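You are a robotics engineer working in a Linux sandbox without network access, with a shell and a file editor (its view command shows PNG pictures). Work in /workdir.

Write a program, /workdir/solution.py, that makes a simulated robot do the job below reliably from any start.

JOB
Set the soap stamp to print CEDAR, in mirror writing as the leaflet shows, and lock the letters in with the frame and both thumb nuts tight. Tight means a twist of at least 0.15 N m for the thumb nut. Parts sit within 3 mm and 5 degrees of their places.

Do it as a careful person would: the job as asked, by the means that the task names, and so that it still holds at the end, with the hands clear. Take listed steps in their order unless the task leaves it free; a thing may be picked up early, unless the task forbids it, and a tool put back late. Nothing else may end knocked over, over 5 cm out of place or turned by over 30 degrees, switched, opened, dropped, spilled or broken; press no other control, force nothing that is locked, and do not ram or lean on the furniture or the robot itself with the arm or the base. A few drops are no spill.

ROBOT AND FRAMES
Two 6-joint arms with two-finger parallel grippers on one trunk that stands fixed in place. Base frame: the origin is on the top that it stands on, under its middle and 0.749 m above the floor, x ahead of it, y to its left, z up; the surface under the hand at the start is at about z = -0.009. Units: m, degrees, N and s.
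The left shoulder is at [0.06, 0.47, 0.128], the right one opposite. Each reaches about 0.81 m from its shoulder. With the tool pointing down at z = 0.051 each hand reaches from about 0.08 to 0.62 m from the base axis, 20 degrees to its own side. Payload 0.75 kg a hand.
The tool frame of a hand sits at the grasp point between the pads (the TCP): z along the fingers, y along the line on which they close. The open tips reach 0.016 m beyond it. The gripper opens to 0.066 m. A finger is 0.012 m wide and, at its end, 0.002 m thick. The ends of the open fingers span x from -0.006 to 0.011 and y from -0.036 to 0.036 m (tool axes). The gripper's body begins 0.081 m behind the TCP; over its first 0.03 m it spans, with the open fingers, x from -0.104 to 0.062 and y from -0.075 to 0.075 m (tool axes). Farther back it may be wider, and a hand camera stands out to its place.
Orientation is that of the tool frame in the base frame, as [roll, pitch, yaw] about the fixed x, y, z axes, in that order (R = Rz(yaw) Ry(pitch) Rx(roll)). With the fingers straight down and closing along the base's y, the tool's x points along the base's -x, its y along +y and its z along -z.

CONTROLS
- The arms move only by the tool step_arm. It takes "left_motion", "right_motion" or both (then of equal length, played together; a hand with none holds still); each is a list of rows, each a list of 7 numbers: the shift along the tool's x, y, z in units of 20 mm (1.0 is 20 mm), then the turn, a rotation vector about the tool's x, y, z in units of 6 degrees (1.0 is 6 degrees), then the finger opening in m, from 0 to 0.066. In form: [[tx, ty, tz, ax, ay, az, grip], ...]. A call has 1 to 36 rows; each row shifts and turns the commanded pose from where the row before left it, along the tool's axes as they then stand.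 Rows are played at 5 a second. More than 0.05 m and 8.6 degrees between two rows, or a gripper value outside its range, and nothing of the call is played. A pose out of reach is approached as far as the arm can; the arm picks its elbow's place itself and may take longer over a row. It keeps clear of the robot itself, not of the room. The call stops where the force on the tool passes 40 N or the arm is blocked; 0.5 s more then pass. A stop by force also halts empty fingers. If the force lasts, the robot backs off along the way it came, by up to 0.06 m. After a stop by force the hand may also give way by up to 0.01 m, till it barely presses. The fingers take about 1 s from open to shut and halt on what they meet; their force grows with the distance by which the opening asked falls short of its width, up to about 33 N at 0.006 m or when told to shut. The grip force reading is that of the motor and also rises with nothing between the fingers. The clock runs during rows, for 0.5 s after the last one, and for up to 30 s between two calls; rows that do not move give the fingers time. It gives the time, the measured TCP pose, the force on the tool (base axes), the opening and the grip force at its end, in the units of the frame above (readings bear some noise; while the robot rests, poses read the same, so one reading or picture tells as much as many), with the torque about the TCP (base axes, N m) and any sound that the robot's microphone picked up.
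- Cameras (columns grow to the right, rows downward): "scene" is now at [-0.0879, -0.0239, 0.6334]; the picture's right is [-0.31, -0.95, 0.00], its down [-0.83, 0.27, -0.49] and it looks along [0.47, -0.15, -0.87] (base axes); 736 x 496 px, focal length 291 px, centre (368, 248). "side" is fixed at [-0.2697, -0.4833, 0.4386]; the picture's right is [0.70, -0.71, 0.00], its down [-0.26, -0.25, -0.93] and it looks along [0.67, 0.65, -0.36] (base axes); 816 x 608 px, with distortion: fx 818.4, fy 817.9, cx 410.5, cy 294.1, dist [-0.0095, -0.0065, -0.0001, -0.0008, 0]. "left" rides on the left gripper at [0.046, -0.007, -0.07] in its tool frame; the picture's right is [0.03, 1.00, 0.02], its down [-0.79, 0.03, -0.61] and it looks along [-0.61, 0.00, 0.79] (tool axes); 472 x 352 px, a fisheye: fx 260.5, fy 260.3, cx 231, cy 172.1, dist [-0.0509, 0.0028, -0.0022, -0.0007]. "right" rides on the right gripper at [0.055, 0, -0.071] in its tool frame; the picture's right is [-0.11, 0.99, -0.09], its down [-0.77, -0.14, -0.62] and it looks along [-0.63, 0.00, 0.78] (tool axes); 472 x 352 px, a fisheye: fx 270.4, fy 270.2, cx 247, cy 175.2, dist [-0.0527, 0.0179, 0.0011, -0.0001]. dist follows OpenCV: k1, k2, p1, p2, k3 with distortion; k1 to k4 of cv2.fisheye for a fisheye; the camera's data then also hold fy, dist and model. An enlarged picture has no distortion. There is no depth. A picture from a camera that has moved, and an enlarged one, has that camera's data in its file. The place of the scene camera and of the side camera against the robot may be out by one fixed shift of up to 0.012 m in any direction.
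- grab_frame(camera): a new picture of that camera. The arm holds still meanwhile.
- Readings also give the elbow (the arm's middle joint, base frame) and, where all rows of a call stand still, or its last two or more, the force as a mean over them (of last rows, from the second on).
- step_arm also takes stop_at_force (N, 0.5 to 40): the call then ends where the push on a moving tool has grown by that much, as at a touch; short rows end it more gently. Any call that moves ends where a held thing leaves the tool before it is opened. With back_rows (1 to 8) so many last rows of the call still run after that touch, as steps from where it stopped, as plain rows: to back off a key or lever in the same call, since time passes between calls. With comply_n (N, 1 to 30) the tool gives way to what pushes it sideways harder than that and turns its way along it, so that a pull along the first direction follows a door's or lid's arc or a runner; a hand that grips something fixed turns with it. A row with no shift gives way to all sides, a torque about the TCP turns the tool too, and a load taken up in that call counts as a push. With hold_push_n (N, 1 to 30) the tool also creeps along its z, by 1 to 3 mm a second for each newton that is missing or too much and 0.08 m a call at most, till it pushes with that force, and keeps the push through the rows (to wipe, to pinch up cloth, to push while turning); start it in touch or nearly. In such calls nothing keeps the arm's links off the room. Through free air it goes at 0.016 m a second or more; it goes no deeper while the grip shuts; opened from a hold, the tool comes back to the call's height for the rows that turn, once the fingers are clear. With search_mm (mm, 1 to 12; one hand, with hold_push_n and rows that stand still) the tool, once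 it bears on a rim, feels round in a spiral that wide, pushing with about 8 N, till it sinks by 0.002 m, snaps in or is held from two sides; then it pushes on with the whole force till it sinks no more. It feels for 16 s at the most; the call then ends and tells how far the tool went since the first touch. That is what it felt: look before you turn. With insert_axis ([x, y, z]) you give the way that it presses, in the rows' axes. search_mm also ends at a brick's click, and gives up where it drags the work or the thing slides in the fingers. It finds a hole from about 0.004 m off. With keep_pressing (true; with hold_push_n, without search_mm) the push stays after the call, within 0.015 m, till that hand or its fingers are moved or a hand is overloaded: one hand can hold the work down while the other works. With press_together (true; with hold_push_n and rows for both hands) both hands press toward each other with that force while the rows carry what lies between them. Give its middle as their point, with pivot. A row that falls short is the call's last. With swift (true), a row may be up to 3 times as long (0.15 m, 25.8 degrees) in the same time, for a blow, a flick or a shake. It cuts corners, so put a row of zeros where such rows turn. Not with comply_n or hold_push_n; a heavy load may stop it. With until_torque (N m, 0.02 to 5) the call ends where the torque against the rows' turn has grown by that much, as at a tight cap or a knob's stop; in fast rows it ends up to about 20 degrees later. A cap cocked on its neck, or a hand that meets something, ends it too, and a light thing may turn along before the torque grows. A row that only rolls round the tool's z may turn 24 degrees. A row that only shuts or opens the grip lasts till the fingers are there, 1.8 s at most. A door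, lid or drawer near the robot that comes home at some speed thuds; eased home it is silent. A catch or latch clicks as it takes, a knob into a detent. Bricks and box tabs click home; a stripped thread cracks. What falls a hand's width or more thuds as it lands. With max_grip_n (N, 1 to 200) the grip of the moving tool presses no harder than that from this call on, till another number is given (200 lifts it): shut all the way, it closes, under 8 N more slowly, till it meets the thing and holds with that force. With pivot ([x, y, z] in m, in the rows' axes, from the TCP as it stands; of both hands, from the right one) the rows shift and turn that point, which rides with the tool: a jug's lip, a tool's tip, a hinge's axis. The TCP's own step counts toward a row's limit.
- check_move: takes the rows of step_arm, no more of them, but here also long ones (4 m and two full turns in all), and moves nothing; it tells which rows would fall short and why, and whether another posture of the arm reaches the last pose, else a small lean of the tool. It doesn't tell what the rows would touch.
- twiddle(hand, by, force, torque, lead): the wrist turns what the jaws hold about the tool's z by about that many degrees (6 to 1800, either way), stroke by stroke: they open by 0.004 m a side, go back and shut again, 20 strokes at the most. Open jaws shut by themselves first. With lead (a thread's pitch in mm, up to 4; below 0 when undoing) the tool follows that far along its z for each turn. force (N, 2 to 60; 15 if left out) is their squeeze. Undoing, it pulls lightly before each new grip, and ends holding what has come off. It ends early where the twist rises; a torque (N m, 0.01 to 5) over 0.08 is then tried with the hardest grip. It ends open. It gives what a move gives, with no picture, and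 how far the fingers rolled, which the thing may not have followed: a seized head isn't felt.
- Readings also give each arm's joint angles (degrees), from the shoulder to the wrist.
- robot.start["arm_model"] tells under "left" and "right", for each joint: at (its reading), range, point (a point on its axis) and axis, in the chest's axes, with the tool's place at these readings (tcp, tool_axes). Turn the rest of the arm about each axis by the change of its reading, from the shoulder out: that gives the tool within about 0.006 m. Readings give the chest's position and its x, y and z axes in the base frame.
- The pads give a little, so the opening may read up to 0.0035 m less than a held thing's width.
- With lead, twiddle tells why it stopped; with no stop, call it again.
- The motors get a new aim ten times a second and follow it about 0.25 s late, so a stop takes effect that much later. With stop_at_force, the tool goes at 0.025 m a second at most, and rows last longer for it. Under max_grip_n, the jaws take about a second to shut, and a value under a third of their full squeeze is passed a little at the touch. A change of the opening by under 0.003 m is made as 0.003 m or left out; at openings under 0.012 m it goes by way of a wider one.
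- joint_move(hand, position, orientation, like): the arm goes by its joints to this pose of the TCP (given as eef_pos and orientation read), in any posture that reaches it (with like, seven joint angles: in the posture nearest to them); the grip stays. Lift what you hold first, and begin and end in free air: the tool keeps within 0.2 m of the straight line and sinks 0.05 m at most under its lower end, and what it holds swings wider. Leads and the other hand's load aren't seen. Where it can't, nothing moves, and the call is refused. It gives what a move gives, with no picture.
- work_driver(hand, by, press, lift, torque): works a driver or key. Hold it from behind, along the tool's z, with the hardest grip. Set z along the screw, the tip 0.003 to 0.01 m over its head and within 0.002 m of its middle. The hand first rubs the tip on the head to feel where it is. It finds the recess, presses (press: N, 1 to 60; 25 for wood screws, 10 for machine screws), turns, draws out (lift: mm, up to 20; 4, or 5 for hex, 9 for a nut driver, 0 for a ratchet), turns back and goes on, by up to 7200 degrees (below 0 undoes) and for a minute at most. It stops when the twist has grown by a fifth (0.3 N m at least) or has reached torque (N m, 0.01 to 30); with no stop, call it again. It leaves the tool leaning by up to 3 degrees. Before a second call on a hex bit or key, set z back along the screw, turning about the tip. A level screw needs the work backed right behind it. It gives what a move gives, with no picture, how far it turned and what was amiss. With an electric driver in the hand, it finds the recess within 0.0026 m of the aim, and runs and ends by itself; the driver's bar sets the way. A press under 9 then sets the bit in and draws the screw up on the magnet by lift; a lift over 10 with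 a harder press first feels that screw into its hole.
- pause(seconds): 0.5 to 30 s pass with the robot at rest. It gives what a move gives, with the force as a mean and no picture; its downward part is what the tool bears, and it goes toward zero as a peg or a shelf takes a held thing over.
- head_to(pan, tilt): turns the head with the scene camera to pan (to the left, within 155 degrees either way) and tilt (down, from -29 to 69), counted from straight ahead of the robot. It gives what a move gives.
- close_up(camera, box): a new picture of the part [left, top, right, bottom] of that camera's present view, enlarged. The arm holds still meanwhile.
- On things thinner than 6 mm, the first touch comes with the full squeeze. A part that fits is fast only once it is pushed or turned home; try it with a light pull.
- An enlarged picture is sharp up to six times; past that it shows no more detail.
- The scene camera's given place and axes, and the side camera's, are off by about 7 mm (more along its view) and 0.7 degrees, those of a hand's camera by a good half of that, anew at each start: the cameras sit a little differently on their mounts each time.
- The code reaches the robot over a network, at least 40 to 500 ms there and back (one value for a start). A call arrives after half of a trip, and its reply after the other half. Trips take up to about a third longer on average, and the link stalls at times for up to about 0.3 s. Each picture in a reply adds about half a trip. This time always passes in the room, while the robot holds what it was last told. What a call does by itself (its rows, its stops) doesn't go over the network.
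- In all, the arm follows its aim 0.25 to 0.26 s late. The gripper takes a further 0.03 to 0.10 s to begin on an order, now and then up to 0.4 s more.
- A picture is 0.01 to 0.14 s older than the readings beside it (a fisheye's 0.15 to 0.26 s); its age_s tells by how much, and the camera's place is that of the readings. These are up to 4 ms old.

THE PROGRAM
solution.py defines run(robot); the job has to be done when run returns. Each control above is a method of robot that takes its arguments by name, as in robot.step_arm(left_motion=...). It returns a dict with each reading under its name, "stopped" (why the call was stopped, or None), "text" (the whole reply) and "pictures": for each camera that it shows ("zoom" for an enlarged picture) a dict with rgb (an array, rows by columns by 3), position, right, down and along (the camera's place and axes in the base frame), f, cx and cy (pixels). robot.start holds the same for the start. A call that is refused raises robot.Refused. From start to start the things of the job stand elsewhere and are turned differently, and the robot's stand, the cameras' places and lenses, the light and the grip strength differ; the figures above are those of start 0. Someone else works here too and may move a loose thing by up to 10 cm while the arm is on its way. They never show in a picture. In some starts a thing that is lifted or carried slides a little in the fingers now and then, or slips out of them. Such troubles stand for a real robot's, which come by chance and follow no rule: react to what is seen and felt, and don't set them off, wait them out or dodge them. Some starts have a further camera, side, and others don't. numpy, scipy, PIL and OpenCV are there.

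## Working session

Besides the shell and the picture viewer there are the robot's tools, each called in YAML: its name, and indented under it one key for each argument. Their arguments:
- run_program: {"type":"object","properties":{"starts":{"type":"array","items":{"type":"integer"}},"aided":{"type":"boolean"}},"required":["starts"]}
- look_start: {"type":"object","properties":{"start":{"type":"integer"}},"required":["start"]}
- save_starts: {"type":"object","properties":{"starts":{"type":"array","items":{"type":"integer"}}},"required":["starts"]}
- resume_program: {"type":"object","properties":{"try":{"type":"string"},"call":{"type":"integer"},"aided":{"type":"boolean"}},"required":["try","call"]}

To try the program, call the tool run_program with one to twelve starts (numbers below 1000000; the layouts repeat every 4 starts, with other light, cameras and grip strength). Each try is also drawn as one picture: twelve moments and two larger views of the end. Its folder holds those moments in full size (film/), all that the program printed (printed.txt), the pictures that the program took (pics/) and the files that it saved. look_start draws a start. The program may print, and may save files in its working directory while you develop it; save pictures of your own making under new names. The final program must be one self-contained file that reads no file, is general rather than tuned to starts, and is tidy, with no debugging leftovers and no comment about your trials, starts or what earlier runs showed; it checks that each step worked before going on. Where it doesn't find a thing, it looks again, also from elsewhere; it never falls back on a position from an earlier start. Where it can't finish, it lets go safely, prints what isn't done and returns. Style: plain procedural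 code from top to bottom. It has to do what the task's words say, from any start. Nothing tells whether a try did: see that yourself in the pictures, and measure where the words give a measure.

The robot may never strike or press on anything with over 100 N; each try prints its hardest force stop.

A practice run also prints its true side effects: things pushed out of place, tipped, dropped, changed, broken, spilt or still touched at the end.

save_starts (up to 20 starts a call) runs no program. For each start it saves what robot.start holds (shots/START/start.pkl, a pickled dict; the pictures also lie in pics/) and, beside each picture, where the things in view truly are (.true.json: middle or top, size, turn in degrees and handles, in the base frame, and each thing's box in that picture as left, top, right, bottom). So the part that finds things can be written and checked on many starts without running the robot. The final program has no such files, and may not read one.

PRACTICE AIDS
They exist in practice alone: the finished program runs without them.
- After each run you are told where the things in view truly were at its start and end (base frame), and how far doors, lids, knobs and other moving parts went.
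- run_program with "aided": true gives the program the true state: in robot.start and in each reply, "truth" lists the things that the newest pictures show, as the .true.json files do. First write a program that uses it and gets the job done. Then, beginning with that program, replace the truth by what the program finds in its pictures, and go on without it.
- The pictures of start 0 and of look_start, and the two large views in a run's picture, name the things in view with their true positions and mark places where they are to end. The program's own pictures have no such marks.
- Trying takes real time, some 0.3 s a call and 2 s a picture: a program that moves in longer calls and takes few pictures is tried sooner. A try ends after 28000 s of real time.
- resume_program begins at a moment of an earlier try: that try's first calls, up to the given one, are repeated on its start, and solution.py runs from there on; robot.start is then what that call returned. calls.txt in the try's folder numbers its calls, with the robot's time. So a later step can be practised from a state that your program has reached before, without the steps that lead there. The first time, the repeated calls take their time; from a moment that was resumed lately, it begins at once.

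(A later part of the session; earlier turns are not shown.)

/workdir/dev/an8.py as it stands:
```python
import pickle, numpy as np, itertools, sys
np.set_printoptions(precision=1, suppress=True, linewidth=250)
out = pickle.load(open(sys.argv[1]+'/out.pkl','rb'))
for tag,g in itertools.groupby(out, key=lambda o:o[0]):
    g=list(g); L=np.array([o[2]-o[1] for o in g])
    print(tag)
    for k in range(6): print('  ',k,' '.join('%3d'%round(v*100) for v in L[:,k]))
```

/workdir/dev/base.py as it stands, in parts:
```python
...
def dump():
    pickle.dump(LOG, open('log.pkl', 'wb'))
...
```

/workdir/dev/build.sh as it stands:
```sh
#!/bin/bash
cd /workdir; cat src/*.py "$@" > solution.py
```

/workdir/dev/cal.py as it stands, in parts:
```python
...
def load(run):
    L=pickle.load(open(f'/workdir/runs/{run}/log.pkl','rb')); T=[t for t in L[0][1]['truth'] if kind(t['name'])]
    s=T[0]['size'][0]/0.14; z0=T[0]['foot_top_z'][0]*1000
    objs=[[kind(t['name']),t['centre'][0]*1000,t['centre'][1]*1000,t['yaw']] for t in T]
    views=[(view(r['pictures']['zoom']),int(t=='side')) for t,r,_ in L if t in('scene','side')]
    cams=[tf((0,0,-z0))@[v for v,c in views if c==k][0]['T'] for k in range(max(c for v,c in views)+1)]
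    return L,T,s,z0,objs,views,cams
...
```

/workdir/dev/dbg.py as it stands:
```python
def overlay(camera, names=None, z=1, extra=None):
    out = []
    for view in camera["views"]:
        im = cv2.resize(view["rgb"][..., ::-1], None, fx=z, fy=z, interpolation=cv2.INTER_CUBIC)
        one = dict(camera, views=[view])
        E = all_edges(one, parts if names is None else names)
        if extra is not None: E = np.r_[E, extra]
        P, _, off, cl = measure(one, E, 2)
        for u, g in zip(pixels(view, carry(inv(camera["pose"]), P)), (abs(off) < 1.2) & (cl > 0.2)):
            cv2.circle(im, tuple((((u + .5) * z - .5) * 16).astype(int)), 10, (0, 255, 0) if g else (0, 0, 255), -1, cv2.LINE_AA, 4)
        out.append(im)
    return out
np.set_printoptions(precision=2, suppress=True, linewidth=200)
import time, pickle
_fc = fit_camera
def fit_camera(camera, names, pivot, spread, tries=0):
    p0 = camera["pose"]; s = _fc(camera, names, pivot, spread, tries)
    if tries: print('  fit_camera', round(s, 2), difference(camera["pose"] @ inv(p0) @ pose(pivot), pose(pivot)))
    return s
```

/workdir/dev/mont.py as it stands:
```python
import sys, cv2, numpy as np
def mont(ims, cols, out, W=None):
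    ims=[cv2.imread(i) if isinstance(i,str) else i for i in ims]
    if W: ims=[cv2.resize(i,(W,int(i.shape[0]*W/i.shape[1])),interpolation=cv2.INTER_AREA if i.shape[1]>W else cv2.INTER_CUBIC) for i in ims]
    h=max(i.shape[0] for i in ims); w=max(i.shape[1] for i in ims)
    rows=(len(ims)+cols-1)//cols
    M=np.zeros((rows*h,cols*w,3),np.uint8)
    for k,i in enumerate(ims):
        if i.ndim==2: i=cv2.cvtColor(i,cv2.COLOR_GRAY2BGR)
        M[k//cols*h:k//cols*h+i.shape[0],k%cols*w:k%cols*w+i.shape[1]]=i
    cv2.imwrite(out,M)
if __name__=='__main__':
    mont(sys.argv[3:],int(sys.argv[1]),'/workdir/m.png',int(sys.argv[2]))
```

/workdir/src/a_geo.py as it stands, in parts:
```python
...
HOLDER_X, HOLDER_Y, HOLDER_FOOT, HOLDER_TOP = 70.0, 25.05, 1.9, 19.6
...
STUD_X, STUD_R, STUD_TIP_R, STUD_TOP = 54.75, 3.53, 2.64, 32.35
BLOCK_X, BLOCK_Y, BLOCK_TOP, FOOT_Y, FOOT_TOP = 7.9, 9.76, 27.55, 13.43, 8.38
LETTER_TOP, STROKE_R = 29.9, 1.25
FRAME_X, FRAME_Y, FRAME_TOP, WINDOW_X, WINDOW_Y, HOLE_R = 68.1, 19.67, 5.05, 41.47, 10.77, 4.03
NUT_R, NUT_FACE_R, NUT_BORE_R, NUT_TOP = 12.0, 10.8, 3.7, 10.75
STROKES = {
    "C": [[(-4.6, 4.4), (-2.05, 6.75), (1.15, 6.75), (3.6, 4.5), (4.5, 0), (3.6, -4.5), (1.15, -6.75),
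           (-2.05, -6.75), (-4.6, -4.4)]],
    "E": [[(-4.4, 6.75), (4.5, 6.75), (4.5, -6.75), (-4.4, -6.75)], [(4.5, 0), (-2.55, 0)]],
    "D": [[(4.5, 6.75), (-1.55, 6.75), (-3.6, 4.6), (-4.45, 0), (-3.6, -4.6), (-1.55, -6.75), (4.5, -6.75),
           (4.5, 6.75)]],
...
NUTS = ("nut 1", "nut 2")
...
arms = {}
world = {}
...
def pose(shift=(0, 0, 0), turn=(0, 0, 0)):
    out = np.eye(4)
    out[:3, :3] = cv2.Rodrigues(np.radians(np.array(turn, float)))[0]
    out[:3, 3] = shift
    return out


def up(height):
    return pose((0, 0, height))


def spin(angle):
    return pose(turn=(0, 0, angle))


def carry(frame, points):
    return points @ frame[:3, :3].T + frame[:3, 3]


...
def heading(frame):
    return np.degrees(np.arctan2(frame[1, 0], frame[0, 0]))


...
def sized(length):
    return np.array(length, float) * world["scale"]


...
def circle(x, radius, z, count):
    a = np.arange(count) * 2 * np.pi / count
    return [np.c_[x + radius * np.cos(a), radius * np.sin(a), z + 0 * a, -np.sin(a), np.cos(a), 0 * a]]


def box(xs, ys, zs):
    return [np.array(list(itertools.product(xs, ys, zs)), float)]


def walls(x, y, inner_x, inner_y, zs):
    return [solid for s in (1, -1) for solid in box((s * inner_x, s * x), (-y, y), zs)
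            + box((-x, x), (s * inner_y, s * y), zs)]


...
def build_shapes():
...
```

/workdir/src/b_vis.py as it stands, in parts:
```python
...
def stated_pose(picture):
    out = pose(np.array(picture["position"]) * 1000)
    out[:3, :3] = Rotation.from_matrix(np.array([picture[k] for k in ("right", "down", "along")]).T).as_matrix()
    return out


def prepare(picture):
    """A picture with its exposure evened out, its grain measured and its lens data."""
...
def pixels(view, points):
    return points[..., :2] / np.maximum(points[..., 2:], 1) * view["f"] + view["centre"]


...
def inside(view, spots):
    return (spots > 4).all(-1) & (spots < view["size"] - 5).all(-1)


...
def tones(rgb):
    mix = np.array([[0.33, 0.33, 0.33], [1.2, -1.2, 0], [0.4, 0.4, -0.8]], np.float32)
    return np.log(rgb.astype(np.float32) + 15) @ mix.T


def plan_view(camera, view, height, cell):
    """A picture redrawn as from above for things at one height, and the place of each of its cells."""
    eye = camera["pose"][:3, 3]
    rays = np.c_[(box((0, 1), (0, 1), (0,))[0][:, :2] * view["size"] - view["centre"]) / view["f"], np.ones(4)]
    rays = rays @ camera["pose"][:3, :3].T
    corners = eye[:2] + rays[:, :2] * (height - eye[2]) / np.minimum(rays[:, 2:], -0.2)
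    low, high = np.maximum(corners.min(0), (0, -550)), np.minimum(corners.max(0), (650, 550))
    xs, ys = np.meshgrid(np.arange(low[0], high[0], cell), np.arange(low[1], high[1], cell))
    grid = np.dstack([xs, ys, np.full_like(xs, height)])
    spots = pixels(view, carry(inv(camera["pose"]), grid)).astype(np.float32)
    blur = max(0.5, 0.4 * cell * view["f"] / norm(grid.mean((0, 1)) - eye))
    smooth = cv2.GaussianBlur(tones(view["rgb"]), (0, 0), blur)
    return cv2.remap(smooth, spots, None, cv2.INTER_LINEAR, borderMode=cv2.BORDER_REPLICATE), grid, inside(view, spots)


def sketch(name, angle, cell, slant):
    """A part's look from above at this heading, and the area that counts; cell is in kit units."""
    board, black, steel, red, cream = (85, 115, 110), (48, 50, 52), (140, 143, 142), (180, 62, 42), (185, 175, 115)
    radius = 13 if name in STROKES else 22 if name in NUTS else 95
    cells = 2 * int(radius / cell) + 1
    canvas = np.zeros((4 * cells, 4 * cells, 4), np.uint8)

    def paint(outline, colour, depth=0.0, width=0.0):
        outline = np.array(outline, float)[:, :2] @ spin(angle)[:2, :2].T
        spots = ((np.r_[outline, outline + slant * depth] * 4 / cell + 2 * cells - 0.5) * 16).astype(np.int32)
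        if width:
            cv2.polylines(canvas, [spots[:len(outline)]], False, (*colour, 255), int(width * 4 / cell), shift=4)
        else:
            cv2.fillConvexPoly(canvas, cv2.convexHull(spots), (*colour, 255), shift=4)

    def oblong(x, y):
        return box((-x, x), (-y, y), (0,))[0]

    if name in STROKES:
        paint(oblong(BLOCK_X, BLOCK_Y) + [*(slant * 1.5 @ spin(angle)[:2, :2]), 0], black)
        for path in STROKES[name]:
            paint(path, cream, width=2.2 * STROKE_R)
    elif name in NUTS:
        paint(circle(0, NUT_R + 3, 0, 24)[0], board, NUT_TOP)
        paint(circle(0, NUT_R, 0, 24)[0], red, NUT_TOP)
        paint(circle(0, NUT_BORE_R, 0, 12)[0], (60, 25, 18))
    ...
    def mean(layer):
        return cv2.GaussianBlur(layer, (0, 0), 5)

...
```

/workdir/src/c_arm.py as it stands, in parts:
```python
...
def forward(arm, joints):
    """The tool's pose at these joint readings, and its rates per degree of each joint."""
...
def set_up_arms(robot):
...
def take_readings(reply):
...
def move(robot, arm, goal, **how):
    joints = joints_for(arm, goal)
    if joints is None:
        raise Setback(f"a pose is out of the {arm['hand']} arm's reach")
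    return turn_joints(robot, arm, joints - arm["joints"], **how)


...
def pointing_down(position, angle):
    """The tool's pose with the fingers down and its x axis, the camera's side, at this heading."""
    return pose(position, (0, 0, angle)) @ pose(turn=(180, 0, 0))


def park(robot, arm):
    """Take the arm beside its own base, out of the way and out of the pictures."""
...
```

```bash
cd /workdir && cat > dev/e5.py <<'E'
def run(robot):
    t0 = time.time(); build_shapes(); set_up_arms(robot)
    for a in arms.values(): park(robot, a)
    arm = arms['right']; out = []
    def log(tag): out.append((tag, arm['aim'].copy(), arm['joints'].copy()))
    move(robot, arm, pointing_down((280, 0, 100), -100), rest=3); log('0')
    def jm(q):
        T = forward(arm, q)[0]; arm['aim'] = q
        return take_readings(robot.joint_move(hand='right', position=(T[:3, 3]/1000).tolist(), orientation=Rotation.from_matrix(T[:3, :3]).as_euler('xyz', degrees=True).tolist(), like=np.insert(q, 2, 0).tolist()))
    def go(tag, *ds):
        a = arm['aim']
        for d in ds: r = jm(a+np.array(d))
        log(tag); return r
    e = np.eye(6)
    for i in range(3): r = go('same', e[5]*0)
    print(r['text'][-300:])
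    for i in range(4): go('j5 dither big', e[5]*3, e[5]*0)
    for i in range(6): go('j4 same wig', e[4]*1.2, e[4]*0)
    for i in range(12): go('j4 wig -.05', e[4]*1.2, e[4]*-0.05)
    for i in range(6): go('j4 wig other', e[4]*-1.2, e[4]*0.05)
    for i in range(12): go('j4 +.09', e[4]*0.09)
    for i in range(10): go('j3 wig', e[3]*1.2, e[3]*-0.05)
    for i in range(10): go('j3 -.09', e[3]*-0.09)
    for i in range(12): go('j0 +.09', e[0]*0.09)
    for i in range(20): go('j2 +.09', e[2]*0.09)
    for i in range(12): go('j1 +.09', e[1]*0.09)
    pickle.dump(out, open('out.pkl', 'wb')); print(time.time()-t0)
E
dev/build.sh dev/dbg.py dev/e5.py
```

```text
(no output)
```

run_program:
  starts: [0]

```text
start 0: the program ran to its end; ended at 176 s after 148 calls; force stops 0; side effects: none; picture: runs/010_start0/film.png
truly, at the start (base frame, m): stamp type holder middle [0.281, 0.026, 0.019], turned -107.0 degrees; letter r block middle [0.31, 0.158, 0.017], turned -57.0 degrees; letter a block middle [0.265, -0.122, 0.017], turned 119.0 degrees; letter d block middle [0.256, -0.176, 0.017], turned 78.0 degrees; letter e block middle [0.37, 0.213, 0.017], turned 83.0 degrees; letter c block middle [0.327, -0.139, 0.017], turned 162.0 degrees; keeper frame middle [0.377, 0.002, 0.01], turned 91.0 degrees; thumb nut middle [0.417, 0.154, 0.006], turned 110.0 degrees; thumb nut middle [0.359, -0.161, 0.006], turned -36.0 degrees; letter t block middle [0.361, 0.155, 0.017], turned -99.0 degrees; letter l block middle [0.304, 0.223, 0.017], turned -98.0 degrees; letter m block middle [0.31, -0.188, 0.017], turned -99.0 degrees; soap stamp kit board middle [0.332, 0.015, -0.001], turned -99.0 degrees; leaflet middle [0.606, 0.051, 0.124],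 turned -98.0 degrees
truly, at the end (base frame, m): stamp type holder middle [0.281, 0.026, 0.019], turned -107.0 degrees; letter r block middle [0.31, 0.158, 0.017], turned -57.0 degrees; letter a block middle [0.265, -0.122, 0.017], turned 119.0 degrees; letter d block middle [0.256, -0.176, 0.017], turned 78.0 degrees; letter e block middle [0.37, 0.213, 0.017], turned 83.0 degrees; letter c block middle [0.327, -0.139, 0.017], turned 162.0 degrees; keeper frame middle [0.377, 0.002, 0.01], turned 91.0 degrees; thumb nut middle [0.417, 0.154, 0.006], turned 110.0 degrees; thumb nut middle [0.359, -0.161, 0.006], turned -36.0 degrees; soap stamp kit board middle [0.332, 0.015, -0.001], turned -99.0 degrees; letter m block middle [0.31, -0.188, 0.017], turned -99.0 degrees; letter t block middle [0.361, 0.155, 0.017], turned -99.0 degrees; letter l block middle [0.304, 0.223, 0.017], turned -98.0 degrees; leaflet middle [0.606, 0.051, 0.124], turned -98.0 degrees
: [0.09, -0.16, 0.03]
right_finger_gap: 0.05
right_grasp_force: 0.0
right_joint angles: [65.0, 35.6, 0.0, 61.8, 0.1, 82.5, -15.0]
right_elbow: [0.1539, -0.2679, 0.337]
chest position: [-0.0, 0.0001, 0.1281]
chest axes: [[1.0, 0.0, 0.0], [0.0, 1.0, 0.0], [0.0, 0.0, 1.0]]
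head pan, tilt: [-18.3, 60.5]
106.93006300926208
```

```bash
cd /workdir && python dev/an8.py runs/010_start0
```

```text
0
   0  -8
   1  49
   2 102
   3  -9
   4 -37
   5  26
same
   0  -8  -8  -8
   1  55  55  55
   2  38  38  38
   3  -9  -9  -9
   4  22  22  22
   5  26  26  26
j5 dither big
   0  -8  -8  -8  -8
   1  55  55  55  55
   2  38  38  38  38
   3  -9  -9  -9  -9
   4  22  22  22  22
   5   5  26  35  16
j4 same wig
   0  -8  -9  -7  -8  -6  -5
   1  57  58  58  59  62  61
   2  36  40  41  39  28  47
   3  -9   1  12  -8  -7   3
   4  49  32  42  70  53  52
   5  15  15  16  16 -15 -15
j4 wig -.05
   0  -8  -6  -7  -7  -8  -7  -7  -7  -6  -8  -7  -6
   1  62  63  62  62  66  63  64  62  64  65  62  63
   2  46  45  47  45  38  38  37  39  36  38  34  32
   3  -9   2   2  -8   1  12  -7   3  -7   1  11  -8
   4  17  50  26  60  35  72  36  44  16  31  74  26
   5  -5  -5  -5   5   5   5   6   6  15  15  16  25
j4 wig other
   0  -6  -8  -5  -5  -8  -5
   1  62  64  63  64  62  67
   2  29  58  49  49  61  57
   3   3  11  -7   2  11  -7
   4 -41 -68 -32 -58 -60 -51
   5 -15 -15  -5  -5  -5   6
j4 +.09
   0  -8  -8  -8  -8  -7  -7  -7  -7  -7  -7  -9  -9
   1  65  66  66  66  64  64  64  64  64  64  64  64
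   2  58  58  58  58  59  59  59  59  59  59  59  60
   3  -9  -8  -8  -8  -8  -8  -8  -8  -8  -8   0   0
   4 -17 -27 -36 -45   8  -1 -10 -19 -28 -37 -46 -54
   5   5   5   5   5   5   5   5   5   5   5   5   5
j3 wig
   0  -7  -7  -9  -8  -8  -7  -6 -10  -9  -5
   1  64  62  63  64  62  62  64  64  65  65
   2  58  45  47  47  48  45  46  49  50  51
   3   7  32  26  31  27  22  18  21  26  23
   4  14  12  -6   3  15   3  12   4   6   6
   5   6   6  16  -4   6  -5   6  -5  -5   6
j3 -.09
   0  -6  -7  -7  -7  -8  -8  -8  -8  -9  -9
   1  62  65  65  63  64  64  62  62  66  66
   2  56  51  51  56  52  51  56  56  52  52
   3  31   9  18  27   6  15  24  33  12  21
   4   4   6   6   3   7   7   4   4   7   7
   5   6   5   5   5   5   5   5   5   5   5
j0 +.09
   0 -18 -27 -10  -7 -15 -13 -15 -22 -13 -19 -16 -22
   1  66  66  65  66  67  68  68  67  65  65  66  66
   2  52  52  46  48  47  45  45  47  47  47  45  45
   3  21  21 -11 -10 -10  -9 -10 -10 -10 -10  -8 -11
   4   7   7  11  12  12   9   9  11  13  13  11  10
   5   5  14  15  15  15  16   6   5   6   5   6  15
j2 +.09
   0 -22 -21 -21 -21 -21 -21 -21 -21 -22 -21 -20 -20 -20 -20 -18 -18 -18 -14 -14 -14
   1  66  66  66  66  65  65  65  66  66  67  67  68  68  69  69  69  69  67  67  67
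   2  36  27  18   9  53  44  35  59  50  40  51  49  40  34  24  16   7  39  30  21
   3 -11 -11 -11 -11 -10 -10 -10 -11 -10 -10 -10 -10 -10  -9  -9  -9  -9  -8  -8  -8
   4  10  11  11  11 -17 -17 -17 -24 -24 -26 -26 -29 -29  13  13  13  13  -5  -5  -5
   5  15  15  -5  -5  -4   6   6   5   5   5   6  -4  -4  -4   5   5   5   5   5   6
j1 +.09
   0 -14 -17 -17 -17 -18 -18 -18 -17 -17 -15 -15 -15
   1  58  50  41  32  60  51  42  33  28  40  32  28
   2  21  73  73  73  36  36  36  39  39  38  38  36
   3  -8  -8  -8  -8  -9  -9  -9  -9  -8  -8  -8  -9
   4  -5 -34 -34 -34  12  12  12   5  -8 -10 -10  -9
   5   6   6   6   6   6   6   6   6   6  15  15  15
```

```bash
cd /workdir && ls runs/006_start0/pics | head -20; cat runs/006_start0/pics/$(ls runs/006_start0/pics | grep zoom.json | head -1); python - <<'E'
import pickle,numpy as np
s=pickle.load(open('shots/0/start.pkl','rb'))
m=s['arm_model']['right']
for k,v in m.items(): print(k,np.round(np.array(v),4).tolist() if not isinstance(v,str) else v)
E
cat shots/0/pics/*scene.true.json | head -c 2500
```

```text
000_left.json
000_left.png
000_right.json
000_right.png
000_scene.json
000_scene.png
000_side.json
000_side.png
006_scene.json
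006_scene.png
007_zoom.json
007_zoom.png
008_zoom.json
008_zoom.png
010_zoom.json
010_zoom.png
012_zoom.json
012_zoom.png
015_zoom.json
015_zoom.png
{"position": [-0.0803, -0.0001, 0.6369], "right": [-0.0001, -1.0, 0.0], "down": [-0.8476, 0.0001, -0.5307], "along": [0.5307, -0.0001, -0.8476], "f": 637.9, "cx": 368.0, "cy": 234.8, "age_s": 0.12}at [51.22, 12.41, 0.0, 71.84, -0.02, 96.6, 51.0]
range [[-175.0, 175.0], [-104.0, 70.0], [0.0, 0.0], [2.0, 178.0], [-175.0, 175.0], [-105.0, 126.0], [-175.0, 175.0]]
point [[0.06, -0.47, -0.048], [0.06, -0.47, 0.0], [0.06, -0.47, 0.0], [0.1368, -0.3744, 0.2802], [0.2615, -0.2193, 0.3003], [0.3238, -0.1417, 0.3103], [0.3228, -0.1429, 0.2055]]
axis [[0.0, 0.0, 1.0], [-0.7796, 0.6263, 0.0], [0.0, 0.0, 0.0], [-0.7796, 0.6263, 0.0], [0.6232, 0.7756, 0.1002], [-0.7795, 0.6264, -0.0004], [-0.009, -0.0118, -0.9999]]
{"time_s": 0.0, "things": [{"name": "stamp type holder", "centre": [0.281, 0.026, 0.019], "size": [0.165, 0.059, 0.038], "yaw": -107.0, "tilt": 0, "foot_top_z": [-0.001, 0.038], "box": [264, 242, 338, 269]}, {"name": "letter r block", "centre": [0.31, 0.158, 0.017], "size": [0.019, 0.032, 0.035], "yaw": -57.0, "tilt": 0, "foot_top_z": [-0.001, 0.035], "box": [235, 251, 254, 269]}, {"name": "letter a block", "centre": [0.265, -0.122, 0.017], "size": [0.019, 0.032, 0.035], "yaw": 119.0, "tilt": 0, "foot_top_z": [-0.001, 0.035], "box": [356, 235, 371, 253]}, {"name": "letter d block", "centre": [0.256, -0.176, 0.017], "size": [0.019, 0.032, 0.035], "yaw": 78.0, "tilt": 0, "foot_top_z": [-0.001, 0.035], "box": [381, 233, 390, 250]}, {"name": "letter e block", "centre": [0.37, 0.213, 0.017], "size": [0.019, 0.032, 0.035], "yaw": 83.0, "tilt": 0, "foot_top_z": [-0.001, 0.035], "box": [211, 237, 225, 254]}, {"name": "letter c block",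 "centre": [0.327, -0.139, 0.017], "size": [0.019, 0.032, 0.035], "yaw": 162.0, "tilt": 0, "foot_top_z": [-0.001, 0.035], "box": [356, 215, 369, 228]}, {"name": "keeper frame", "centre": [0.377, 0.002, 0.01], "size": [0.161, 0.047, 0.006], "yaw": 91.0, "tilt": 0, "foot_top_z": [0.007, 0.013], "box": [271, 206, 337, 238]}, {"name": "thumb nut", "centre": [0.417, 0.154, 0.006], "size": [0.028, 0.028, 0.013], "yaw": 110.0, "tilt": 0, "foot_top_z": [-0.001, 0.012], "box": [236, 220, 249, 232]}, {"name": "thumb nut", "centre": [0.359, -0.161, 0.006], "size": [0.028, 0.028, 0.013], "yaw": -36.0, "tilt": 0, "foot_top_z": [-0.001, 0.012], "box": [361, 207, 372, 218]}, {"name": "letter t block", "centre": [0.361, 0.155, 0.017], "size": [0.019, 0.032, 0.035], "yaw": -99.0, "tilt": 0, "foot_top_z": [-0.001, 0.035], "box": [236, 234, 250, 251]}, {"name": "letter l block", "centre": [0.304, 0.223, 0.017], "size": [0.019, 0.032, 0.035], "yaw": -98.0, "tilt": 0, "foot_top_z": [-0.001, 0.035], "box": [208, 262, 223, 279]}, {"name": "letter m block", "centre": [0.31, -0.188, 0.017], "size": [0.019, 0.032, 0.035], "yaw": -99.0, "tilt": 0, "foot_top_z": [-0.001, 0.035], "box": [378, 214, 388, 231]}, {"name": "soap stamp kit board", "centre": [0.332, 0.015, -0.001], "size": [0.619, 0.255, 0.016], "yaw": -99.0, "tilt": 0, "foot_top_z": [-0.009, 0.007], "box": [166, 186, 436, 309]}, {"name": "leaflet", "centre": [0.606, 0.051, 0.124], "size": [0.42, 0.193, 0.265], "yaw": -98.0, "tilt": 0, "foot_top_z": [-0.009, 0.256], "box": [142, 58, 348, 204]}]}Traceback (most recent call last):
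    return bound(*args, **kwds)
numpy._core._exceptions._UFuncOutputCastingError: Cannot cast ufunc 'multiply' output from dtype('float64') to dtype('bool') with casting rule 'same_kind'

During handling of the above exception, another exception occurred:

Traceback (most recent call last):
  File "<stdin>", line 4, in <module>
numpy._core._exceptions._UFuncOutputCastingError: Cannot cast ufunc 'multiply' output from dtype('float64') to dtype('bool') with casting rule 'same_kind'
```

```bash
cd /workdir && python dev/mont.py 2 736 runs/006_start0/pics/00[78]_zoom.png runs/006_start0/pics/01[02]_zoom.png
```

```text
(no output)
```

View /workdir/m.png

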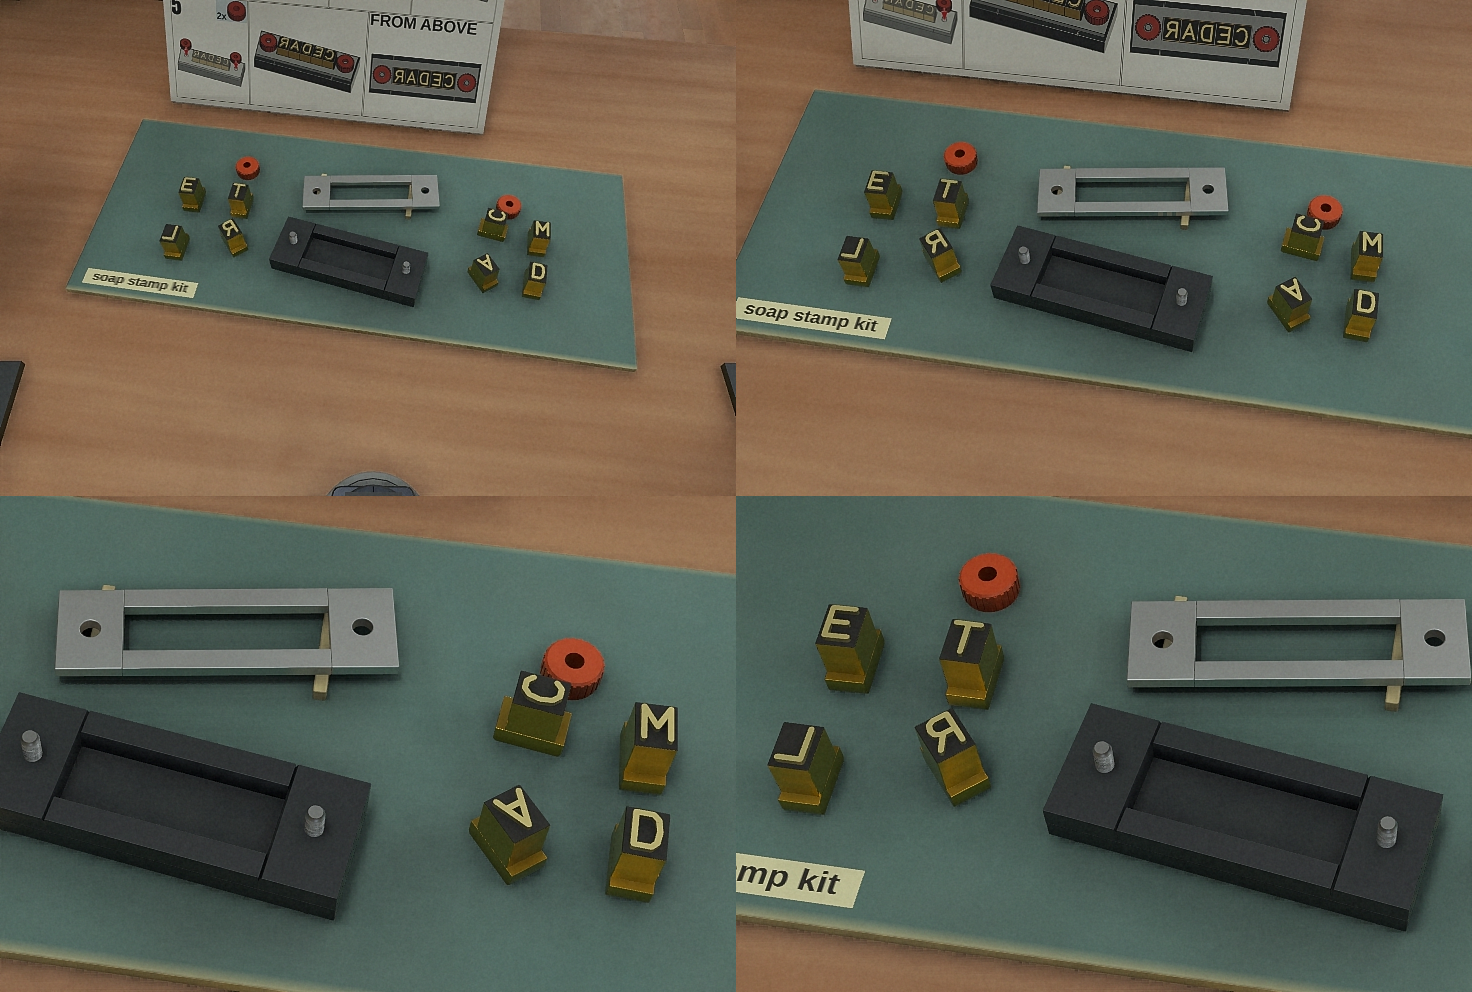

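```bash
cd /workdir && python - <<'E'
s=open('src/b_vis.py').read()
i=s.index('def plan_view(')
new='''def plan_view(camera, view, height, cell):
    """A picture redrawn as from above for things at one height, and the place of each of its cells."""
    eye = camera["pose"][:3, 3]
    rays = np.c_[(box((0, 1), (0, 1), (0,))[0][:, :2] * view["size"] - view["centre"]) / view["f"], np.ones(4)]
    rays = rays @ camera["pose"][:3, :3].T
    corners = eye[:2] + rays[:, :2] * (height - eye[2]) / np.minimum(rays[:, 2:], -0.3)
    low, high = corners.min(0), corners.max(0)
    xs, ys = np.meshgrid(np.arange(low[0], high[0], cell), np.arange(low[1], high[1], cell))
    grid = np.dstack([xs, ys, np.full_like(xs, height)])
    spots = pixels(view, carry(inv(camera["pose"]), grid)).astype(np.float32)
    blur = max(0.5, 0.4 * cell * view["f"] / norm(grid.mean((0, 1)) - eye))
    smooth = cv2.GaussianBlur(tones(view["rgb"]), (0, 0), blur)
    return cv2.remap(smooth, spots, None, cv2.INTER_LINEAR, borderMode=cv2.BORDER_REPLICATE), grid, inside(view, spots)


def sketch(name, angle, cell, slant=np.zeros(2)):
    """A part's look from above at this heading, less its mean, and the weight of each cell (in kit units)."""
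    board, black, steel, red, cream = (85, 115, 110), (48, 50, 52), (140, 143, 142), (180, 62, 42), (185, 175, 115)
    radius = 12 if name in STROKES else 22 if name in NUTS else 95
    cells = 2 * int(radius / cell) + 1
    canvas = np.zeros((4 * cells, 4 * cells, 4), np.uint8)

    def paint(outline, colour, depth=0.0, width=0.0):
        outline = np.array(outline, float)[:, :2] @ spin(angle)[:2, :2].T
        spots = ((np.r_[outline, outline + slant * depth] * 4 / cell + 2 * cells - 0.5) * 16).astype(np.int32)
        if width:
            cv2.polylines(canvas, [spots[:len(outline)]], False, (*colour, 255), int(width * 4 / cell), shift=4)
        else:
            cv2.fillConvexPoly(canvas, cv2.convexHull(spots), (*colour, 255), shift=4)

    def oblong(x, y):
        return box((-x, x), (-y, y), (0,))[0]

    if name in STROKES:
        paint(oblong(BLOCK_X - 0.3, BLOCK_Y - 0.3), black)
        for path in STROKES[name]:
            paint(path, cream, width=2.1 * STROKE_R)
    elif name in NUTS:
        paint(circle(0, NUT_R + 3, 0, 24)[0], board, NUT_TOP)
        paint(circle(0, NUT_R, 0, 24)[0], red, NUT_TOP)
        paint(circle(0, NUT_BORE_R, 0, 12)[0], (60, 25, 18))
    elif name == "holder":
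        paint(oblong(HOLDER_X + 9, HOLDER_Y + 9), board, HOLDER_TOP)
        paint(oblong(HOLDER_X, HOLDER_Y), black, HOLDER_TOP)
        for x in (STUD_X, -STUD_X):
            paint(circle(x, STUD_R, 0, 12)[0], steel, HOLDER_TOP - STUD_TOP)
    else:
        paint(oblong(FRAME_X + 6, FRAME_Y + 6), (65, 90, 86), FRAME_TOP)
        for bar in walls(FRAME_X, FRAME_Y, WINDOW_X, WINDOW_Y, (0,)):
            paint(bar, steel, FRAME_TOP / 2)
        for x in (STUD_X, -STUD_X):
            paint(circle(x, HOLE_R, 0, 12)[0], black)
    area = canvas[..., 3:].astype(np.float32) / 255
    small = cv2.resize(np.dstack([tones(canvas[..., :3]) * area, area]), (cells, cells), interpolation=cv2.INTER_AREA)
    drawing, weight = small[..., :3] / np.maximum(small[..., 3:], 1e-3), small[..., 3:] / small[..., 3].sum()
    return drawing - (drawing * weight).sum((0, 1)), weight


def likeness(plan, drawing, weight):
    """Normalised correlation of a sketch with every spot of a plan view."""
    energy = (drawing ** 2 * weight).sum()
    match = sum(cv2.filter2D(plan[..., k], -1, (drawing * weight)[..., k]) for k in range(3))
    variance = cv2.filter2D((plan ** 2).sum(2), -1, weight) - (cv2.filter2D(plan, -1, weight) ** 2).sum(2)
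    return match / np.sqrt(energy * (np.maximum(variance, 0) + 0.1 * energy))


def best_apart(found, count):
    """The best of these (likeness, place, ...) finds, without those that repeat a better one's place."""
    kept = []
    for find in sorted(found, key=lambda find: -find[0]):
        if len(kept) < count and all(norm((find[1] - other[1])[:3, 3]) > sized(12) for other in kept):
            kept.append(find)
    return kept


def read_letters(camera, floor):
    """Likeness, place and letter of each block that stands face up at this height."""
    kinds = list(itertools.product(STROKES, range(0, 360, 10)))
    drawings, weights = map(np.array, zip(*[sketch(letter, angle, 1.0) for letter, angle in kinds]))
    energy = (drawings ** 2 * weights).sum((1, 2, 3))
    drawings = (drawings * weights).transpose(0, 3, 1, 2).reshape(len(kinds), -1)
    weights, found = weights[:36].reshape(36, -1), []
    for view in camera["views"]:
        plan, grid, valid = plan_view(camera, view, floor + sized(LETTER_TOP - 0.7), sized(1))
        light, yellow, both = (cv2.GaussianBlur(layer, (0, 0), 5)
                               for layer in (plan[..., 0], plan[..., 2], plan[..., 0] * plan[..., 2]))
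        cream = (both - light * yellow) * valid
        peaks = np.argwhere((cream == cv2.dilate(cream, np.ones((9, 9)))) & (cream > 0))
        plan, grid = (np.pad(layer, ((24, 24), (24, 24), (0, 0)), "edge") for layer in (plan, grid))
        for i, j in peaks[np.argsort(-cream[tuple(peaks.T)])[:30]]:
            windows = np.lib.stride_tricks.sliding_window_view(plan[i:i + 49, j:j + 49], (25, 25), (0, 1))
            windows = windows.reshape(625, 3, 625)
            variance = (windows ** 2).sum(1) @ weights.T - ((windows @ weights.T) ** 2).sum(1)
            scores = windows.reshape(625, -1) @ drawings.T / np.sqrt(
                energy * (np.tile(np.maximum(variance, 0), len(STROKES)) + 0.1 * energy))
            spot, best = np.unravel_index(scores.argmax(), scores.shape)
            x, y, _ = grid[i + 12 + spot // 25, j + 12 + spot % 25]
            found.append((scores[spot, best], pose((x, y, floor), (0, 0, kinds[best][1])), kinds[best][0]))
    return best_apart(found, 40)


def candidates(camera, name, floor=0.0, count=4):
    """The likeliest places of a part that stands upright at this height, with their likeness."""
    if name in STROKES:
        if ("letters", floor) not in camera:
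            camera["letters", floor] = read_letters(camera, floor)
        return [(score, place) for score, place, letter in camera["letters", floor] if letter == name][:count]
    if name in NUTS:
        top, cell, angles = NUT_TOP, 2.0, [0]
    else:
        top, cell, angles = HOLDER_TOP if name == "holder" else FRAME_TOP, 3.5, range(-180, 0, 5)
    found = []
    for view in camera["views"]:
        plan, grid, valid = plan_view(camera, view, floor + sized(top), sized(cell))
        sight = camera["pose"][:3, 3] - grid[valid].mean(0)
        scores = np.array([likeness(plan, *sketch(name, a, cell, sight[:2] / sight[2])) for a in angles])
        best = scores.max(0) * valid
        for i, j in np.argwhere((best == cv2.dilate(best, np.ones((13, 13)))) & (best > 0.35)):
            found.append((best[i, j], pose((*grid[i, j, :2], floor), (0, 0, angles[scores[:, i, j].argmax()]))))
    return best_apart(found, count)
'''
open('src/b_vis.py','w').write(s[:i]+new)
E
cat > dev/off.py <<'E'
import glob, json, time, pickle, sys
from PIL import Image
for f in sorted(glob.glob('/workdir/src/*.py')): exec(compile(open(f).read(), f, 'exec'))
np.set_printoptions(precision=2, suppress=True, linewidth=200)
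def load(p):
    d = json.load(open(p.replace('.png', '.json'))); d['rgb'] = np.array(Image.open(p).convert('RGB')); return d
build_shapes()
E
cat > t1.py <<'E'
exec(open('dev/off.py').read())
for r,z in (('006_start0',-1),('006_start2',2)):
    world['scale']=1.175
    for f in sorted(glob.glob(f'runs/{r}/pics/*zoom.png'))[:4]:
        p=load(f); cam={'pose':up(-z)@stated_pose(p),'views':[prepare(p)],'fingers':[]}
        t=time.time(); L=read_letters(cam,0.)
        print(f[-12:], round(time.time()-t,1), [(l,round(float(s),2),int(P[0,3]),int(P[1,3]),int(round(heading(P)))) for s,P,l in L[:13]])
E
python t1.py
```

```text
007_zoom.png 0.3 [('A', 0.69, 541, -57, -100), ('A', 0.63, 602, 100, -100), ('L', 0.55, 565, 148, 160), ('C', 0.54, 584, 51, -100), ('L', 0.52, 357, 147, 80), ('L', 0.52, 521, 24, -90), ('L', 0.5, 367, -45, 0), ('L', 0.48, 330, -52, 80), ('T', 0.48, 239, 217, 170), ('T', 0.47, 246, 264, 170), ('L', 0.47, 529, 64, -170), ('L', 0.47, 545, 105, -170), ('A', 0.46, 250, 297, -40)]
008_zoom.png 0.3 [('R', 0.83, 306, 155, -60), ('D', 0.82, 251, -184, 80), ('L', 0.8, 300, 221, -100), ('A', 0.77, 260, -128, 120), ('T', 0.74, 358, 152, -100), ('C', 0.73, 323, -146, 160), ('M', 0.7, 305, -195, -100), ('A', 0.65, 541, -57, -100), ('L', 0.6, 584, 53, -90), ('C', 0.54, 535, -106, -100), ('L', 0.52, 521, 25, -90), ('L', 0.51, 367, -45, 0), ('L', 0.5, 517, -7, 180)]
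010_zoom.png 0.2 [('A', 0.83, 260, -129, 120), ('M', 0.78, 305, -196, -100), ('D', 0.78, 251, -183, 80), ('C', 0.75, 323, -147, 160), ('A', 0.53, 295, 83, 110), ('L', 0.5, 349, 38, 180), ('L', 0.48, 352, -43, -90), ('L', 0.47, 330, -52, 80), ('L', 0.45, 335, 23, 30), ('L', 0.43, 370, -35, 30), ('L', 0.43, 370, 31, 30), ('L', 0.43, 259, -35, -40), ('L', 0.43, 333, 63, 30)]
012_zoom.png 0.2 [('T', 0.78, 358, 151, -100), ('L', 0.77, 301, 220, -100), ('R', 0.77, 306, 156, -60), ('E', 0.74, 368, 211, 80), ('L', 0.54, 343, -88, 180), ('A', 0.53, 295, 83, 110), ('A', 0.51, 256, -42, 70), ('L', 0.49, 363, 40, 90), ('L', 0.48, 244, 214, 180), ('L', 0.48, 366, -44, 0), ('L', 0.47, 329, -51, 90), ('A', 0.46, 228, 186, -110), ('L', 0.44, 335, 31, 30)]
007_zoom.png 0.3 [('A', 0.83, 196, 240, -160), ('L', 0.78, 184, 286, -90), ('T', 0.77, 262, 237, -80), ('A', 0.7, 489, 65, -80), ('A', 0.65, 514, 234, -90), ('L', 0.57, 468, 273, 180), ('L', 0.54, 103, -352, 180), ('L', 0.5, 299, 137, 180), ('A', 0.5, 273, 145, -90), ('L', 0.5, 674, 368, -50), ('L', 0.49, 690, 489, 130), ('L', 0.47, 656, 449, -160), ('L', 0.47, 130, 265, -160)]
008_zoom.png 0.2 [('A', 0.84, 196, 240, -160), ('D', 0.79, 223, -76, 150), ('T', 0.77, 263, 237, -80), ('L', 0.77, 184, 285, -80), ('R', 0.76, 233, -28, -20), ('C', 0.73, 300, -37, -40), ('E', 0.73, 273, 292, -40), ('M', 0.71, 296, -96, -80), ('L', 0.7, 507, 184, -90), ('A', 0.7, 489, 65, -80), ('C', 0.59, 494, 16, -90), ('D', 0.58, 492, 49, -90), ('L', 0.55, 467, 272, 180)]
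009_zoom.png 0.2 [('R', 0.83, 233, -28, -20), ('D', 0.81, 223, -75, 150), ('M', 0.79, 295, -97, -80), ('C', 0.78, 301, -37, -30), ('A', 0.55, 197, 149, 100), ('A', 0.54, 223, 19, 80), ('L', 0.53, 299, 55, -90), ('L', 0.51, 314, 56, 0), ('A', 0.49, 273, 146, -100), ('L', 0.47, 299, 137, 180), ('L', 0.46, 284, 101, 30), ('L', 0.44, 320, 128, 30), ('L', 0.43, 281, 32, 30)]
011_zoom.png 0.2 [('A', 0.82, 196, 240, -160), ('L', 0.82, 184, 285, -80), ('T', 0.8, 263, 236, -80), ('E', 0.74, 273, 292, -40), ('A', 0.55, 197, 150, 110), ('A', 0.49, 272, 145, -90), ('L', 0.48, 298, 137, 180), ('L', 0.45, 129, 243, -140), ('L', 0.45, 284, 104, 30), ('L', 0.44, 319, 121, 30), ('L', 0.43, 286, 170, 30), ('L', 0.42, 151, 149, -160), ('M', 0.4, 312, 234, 130)]
```

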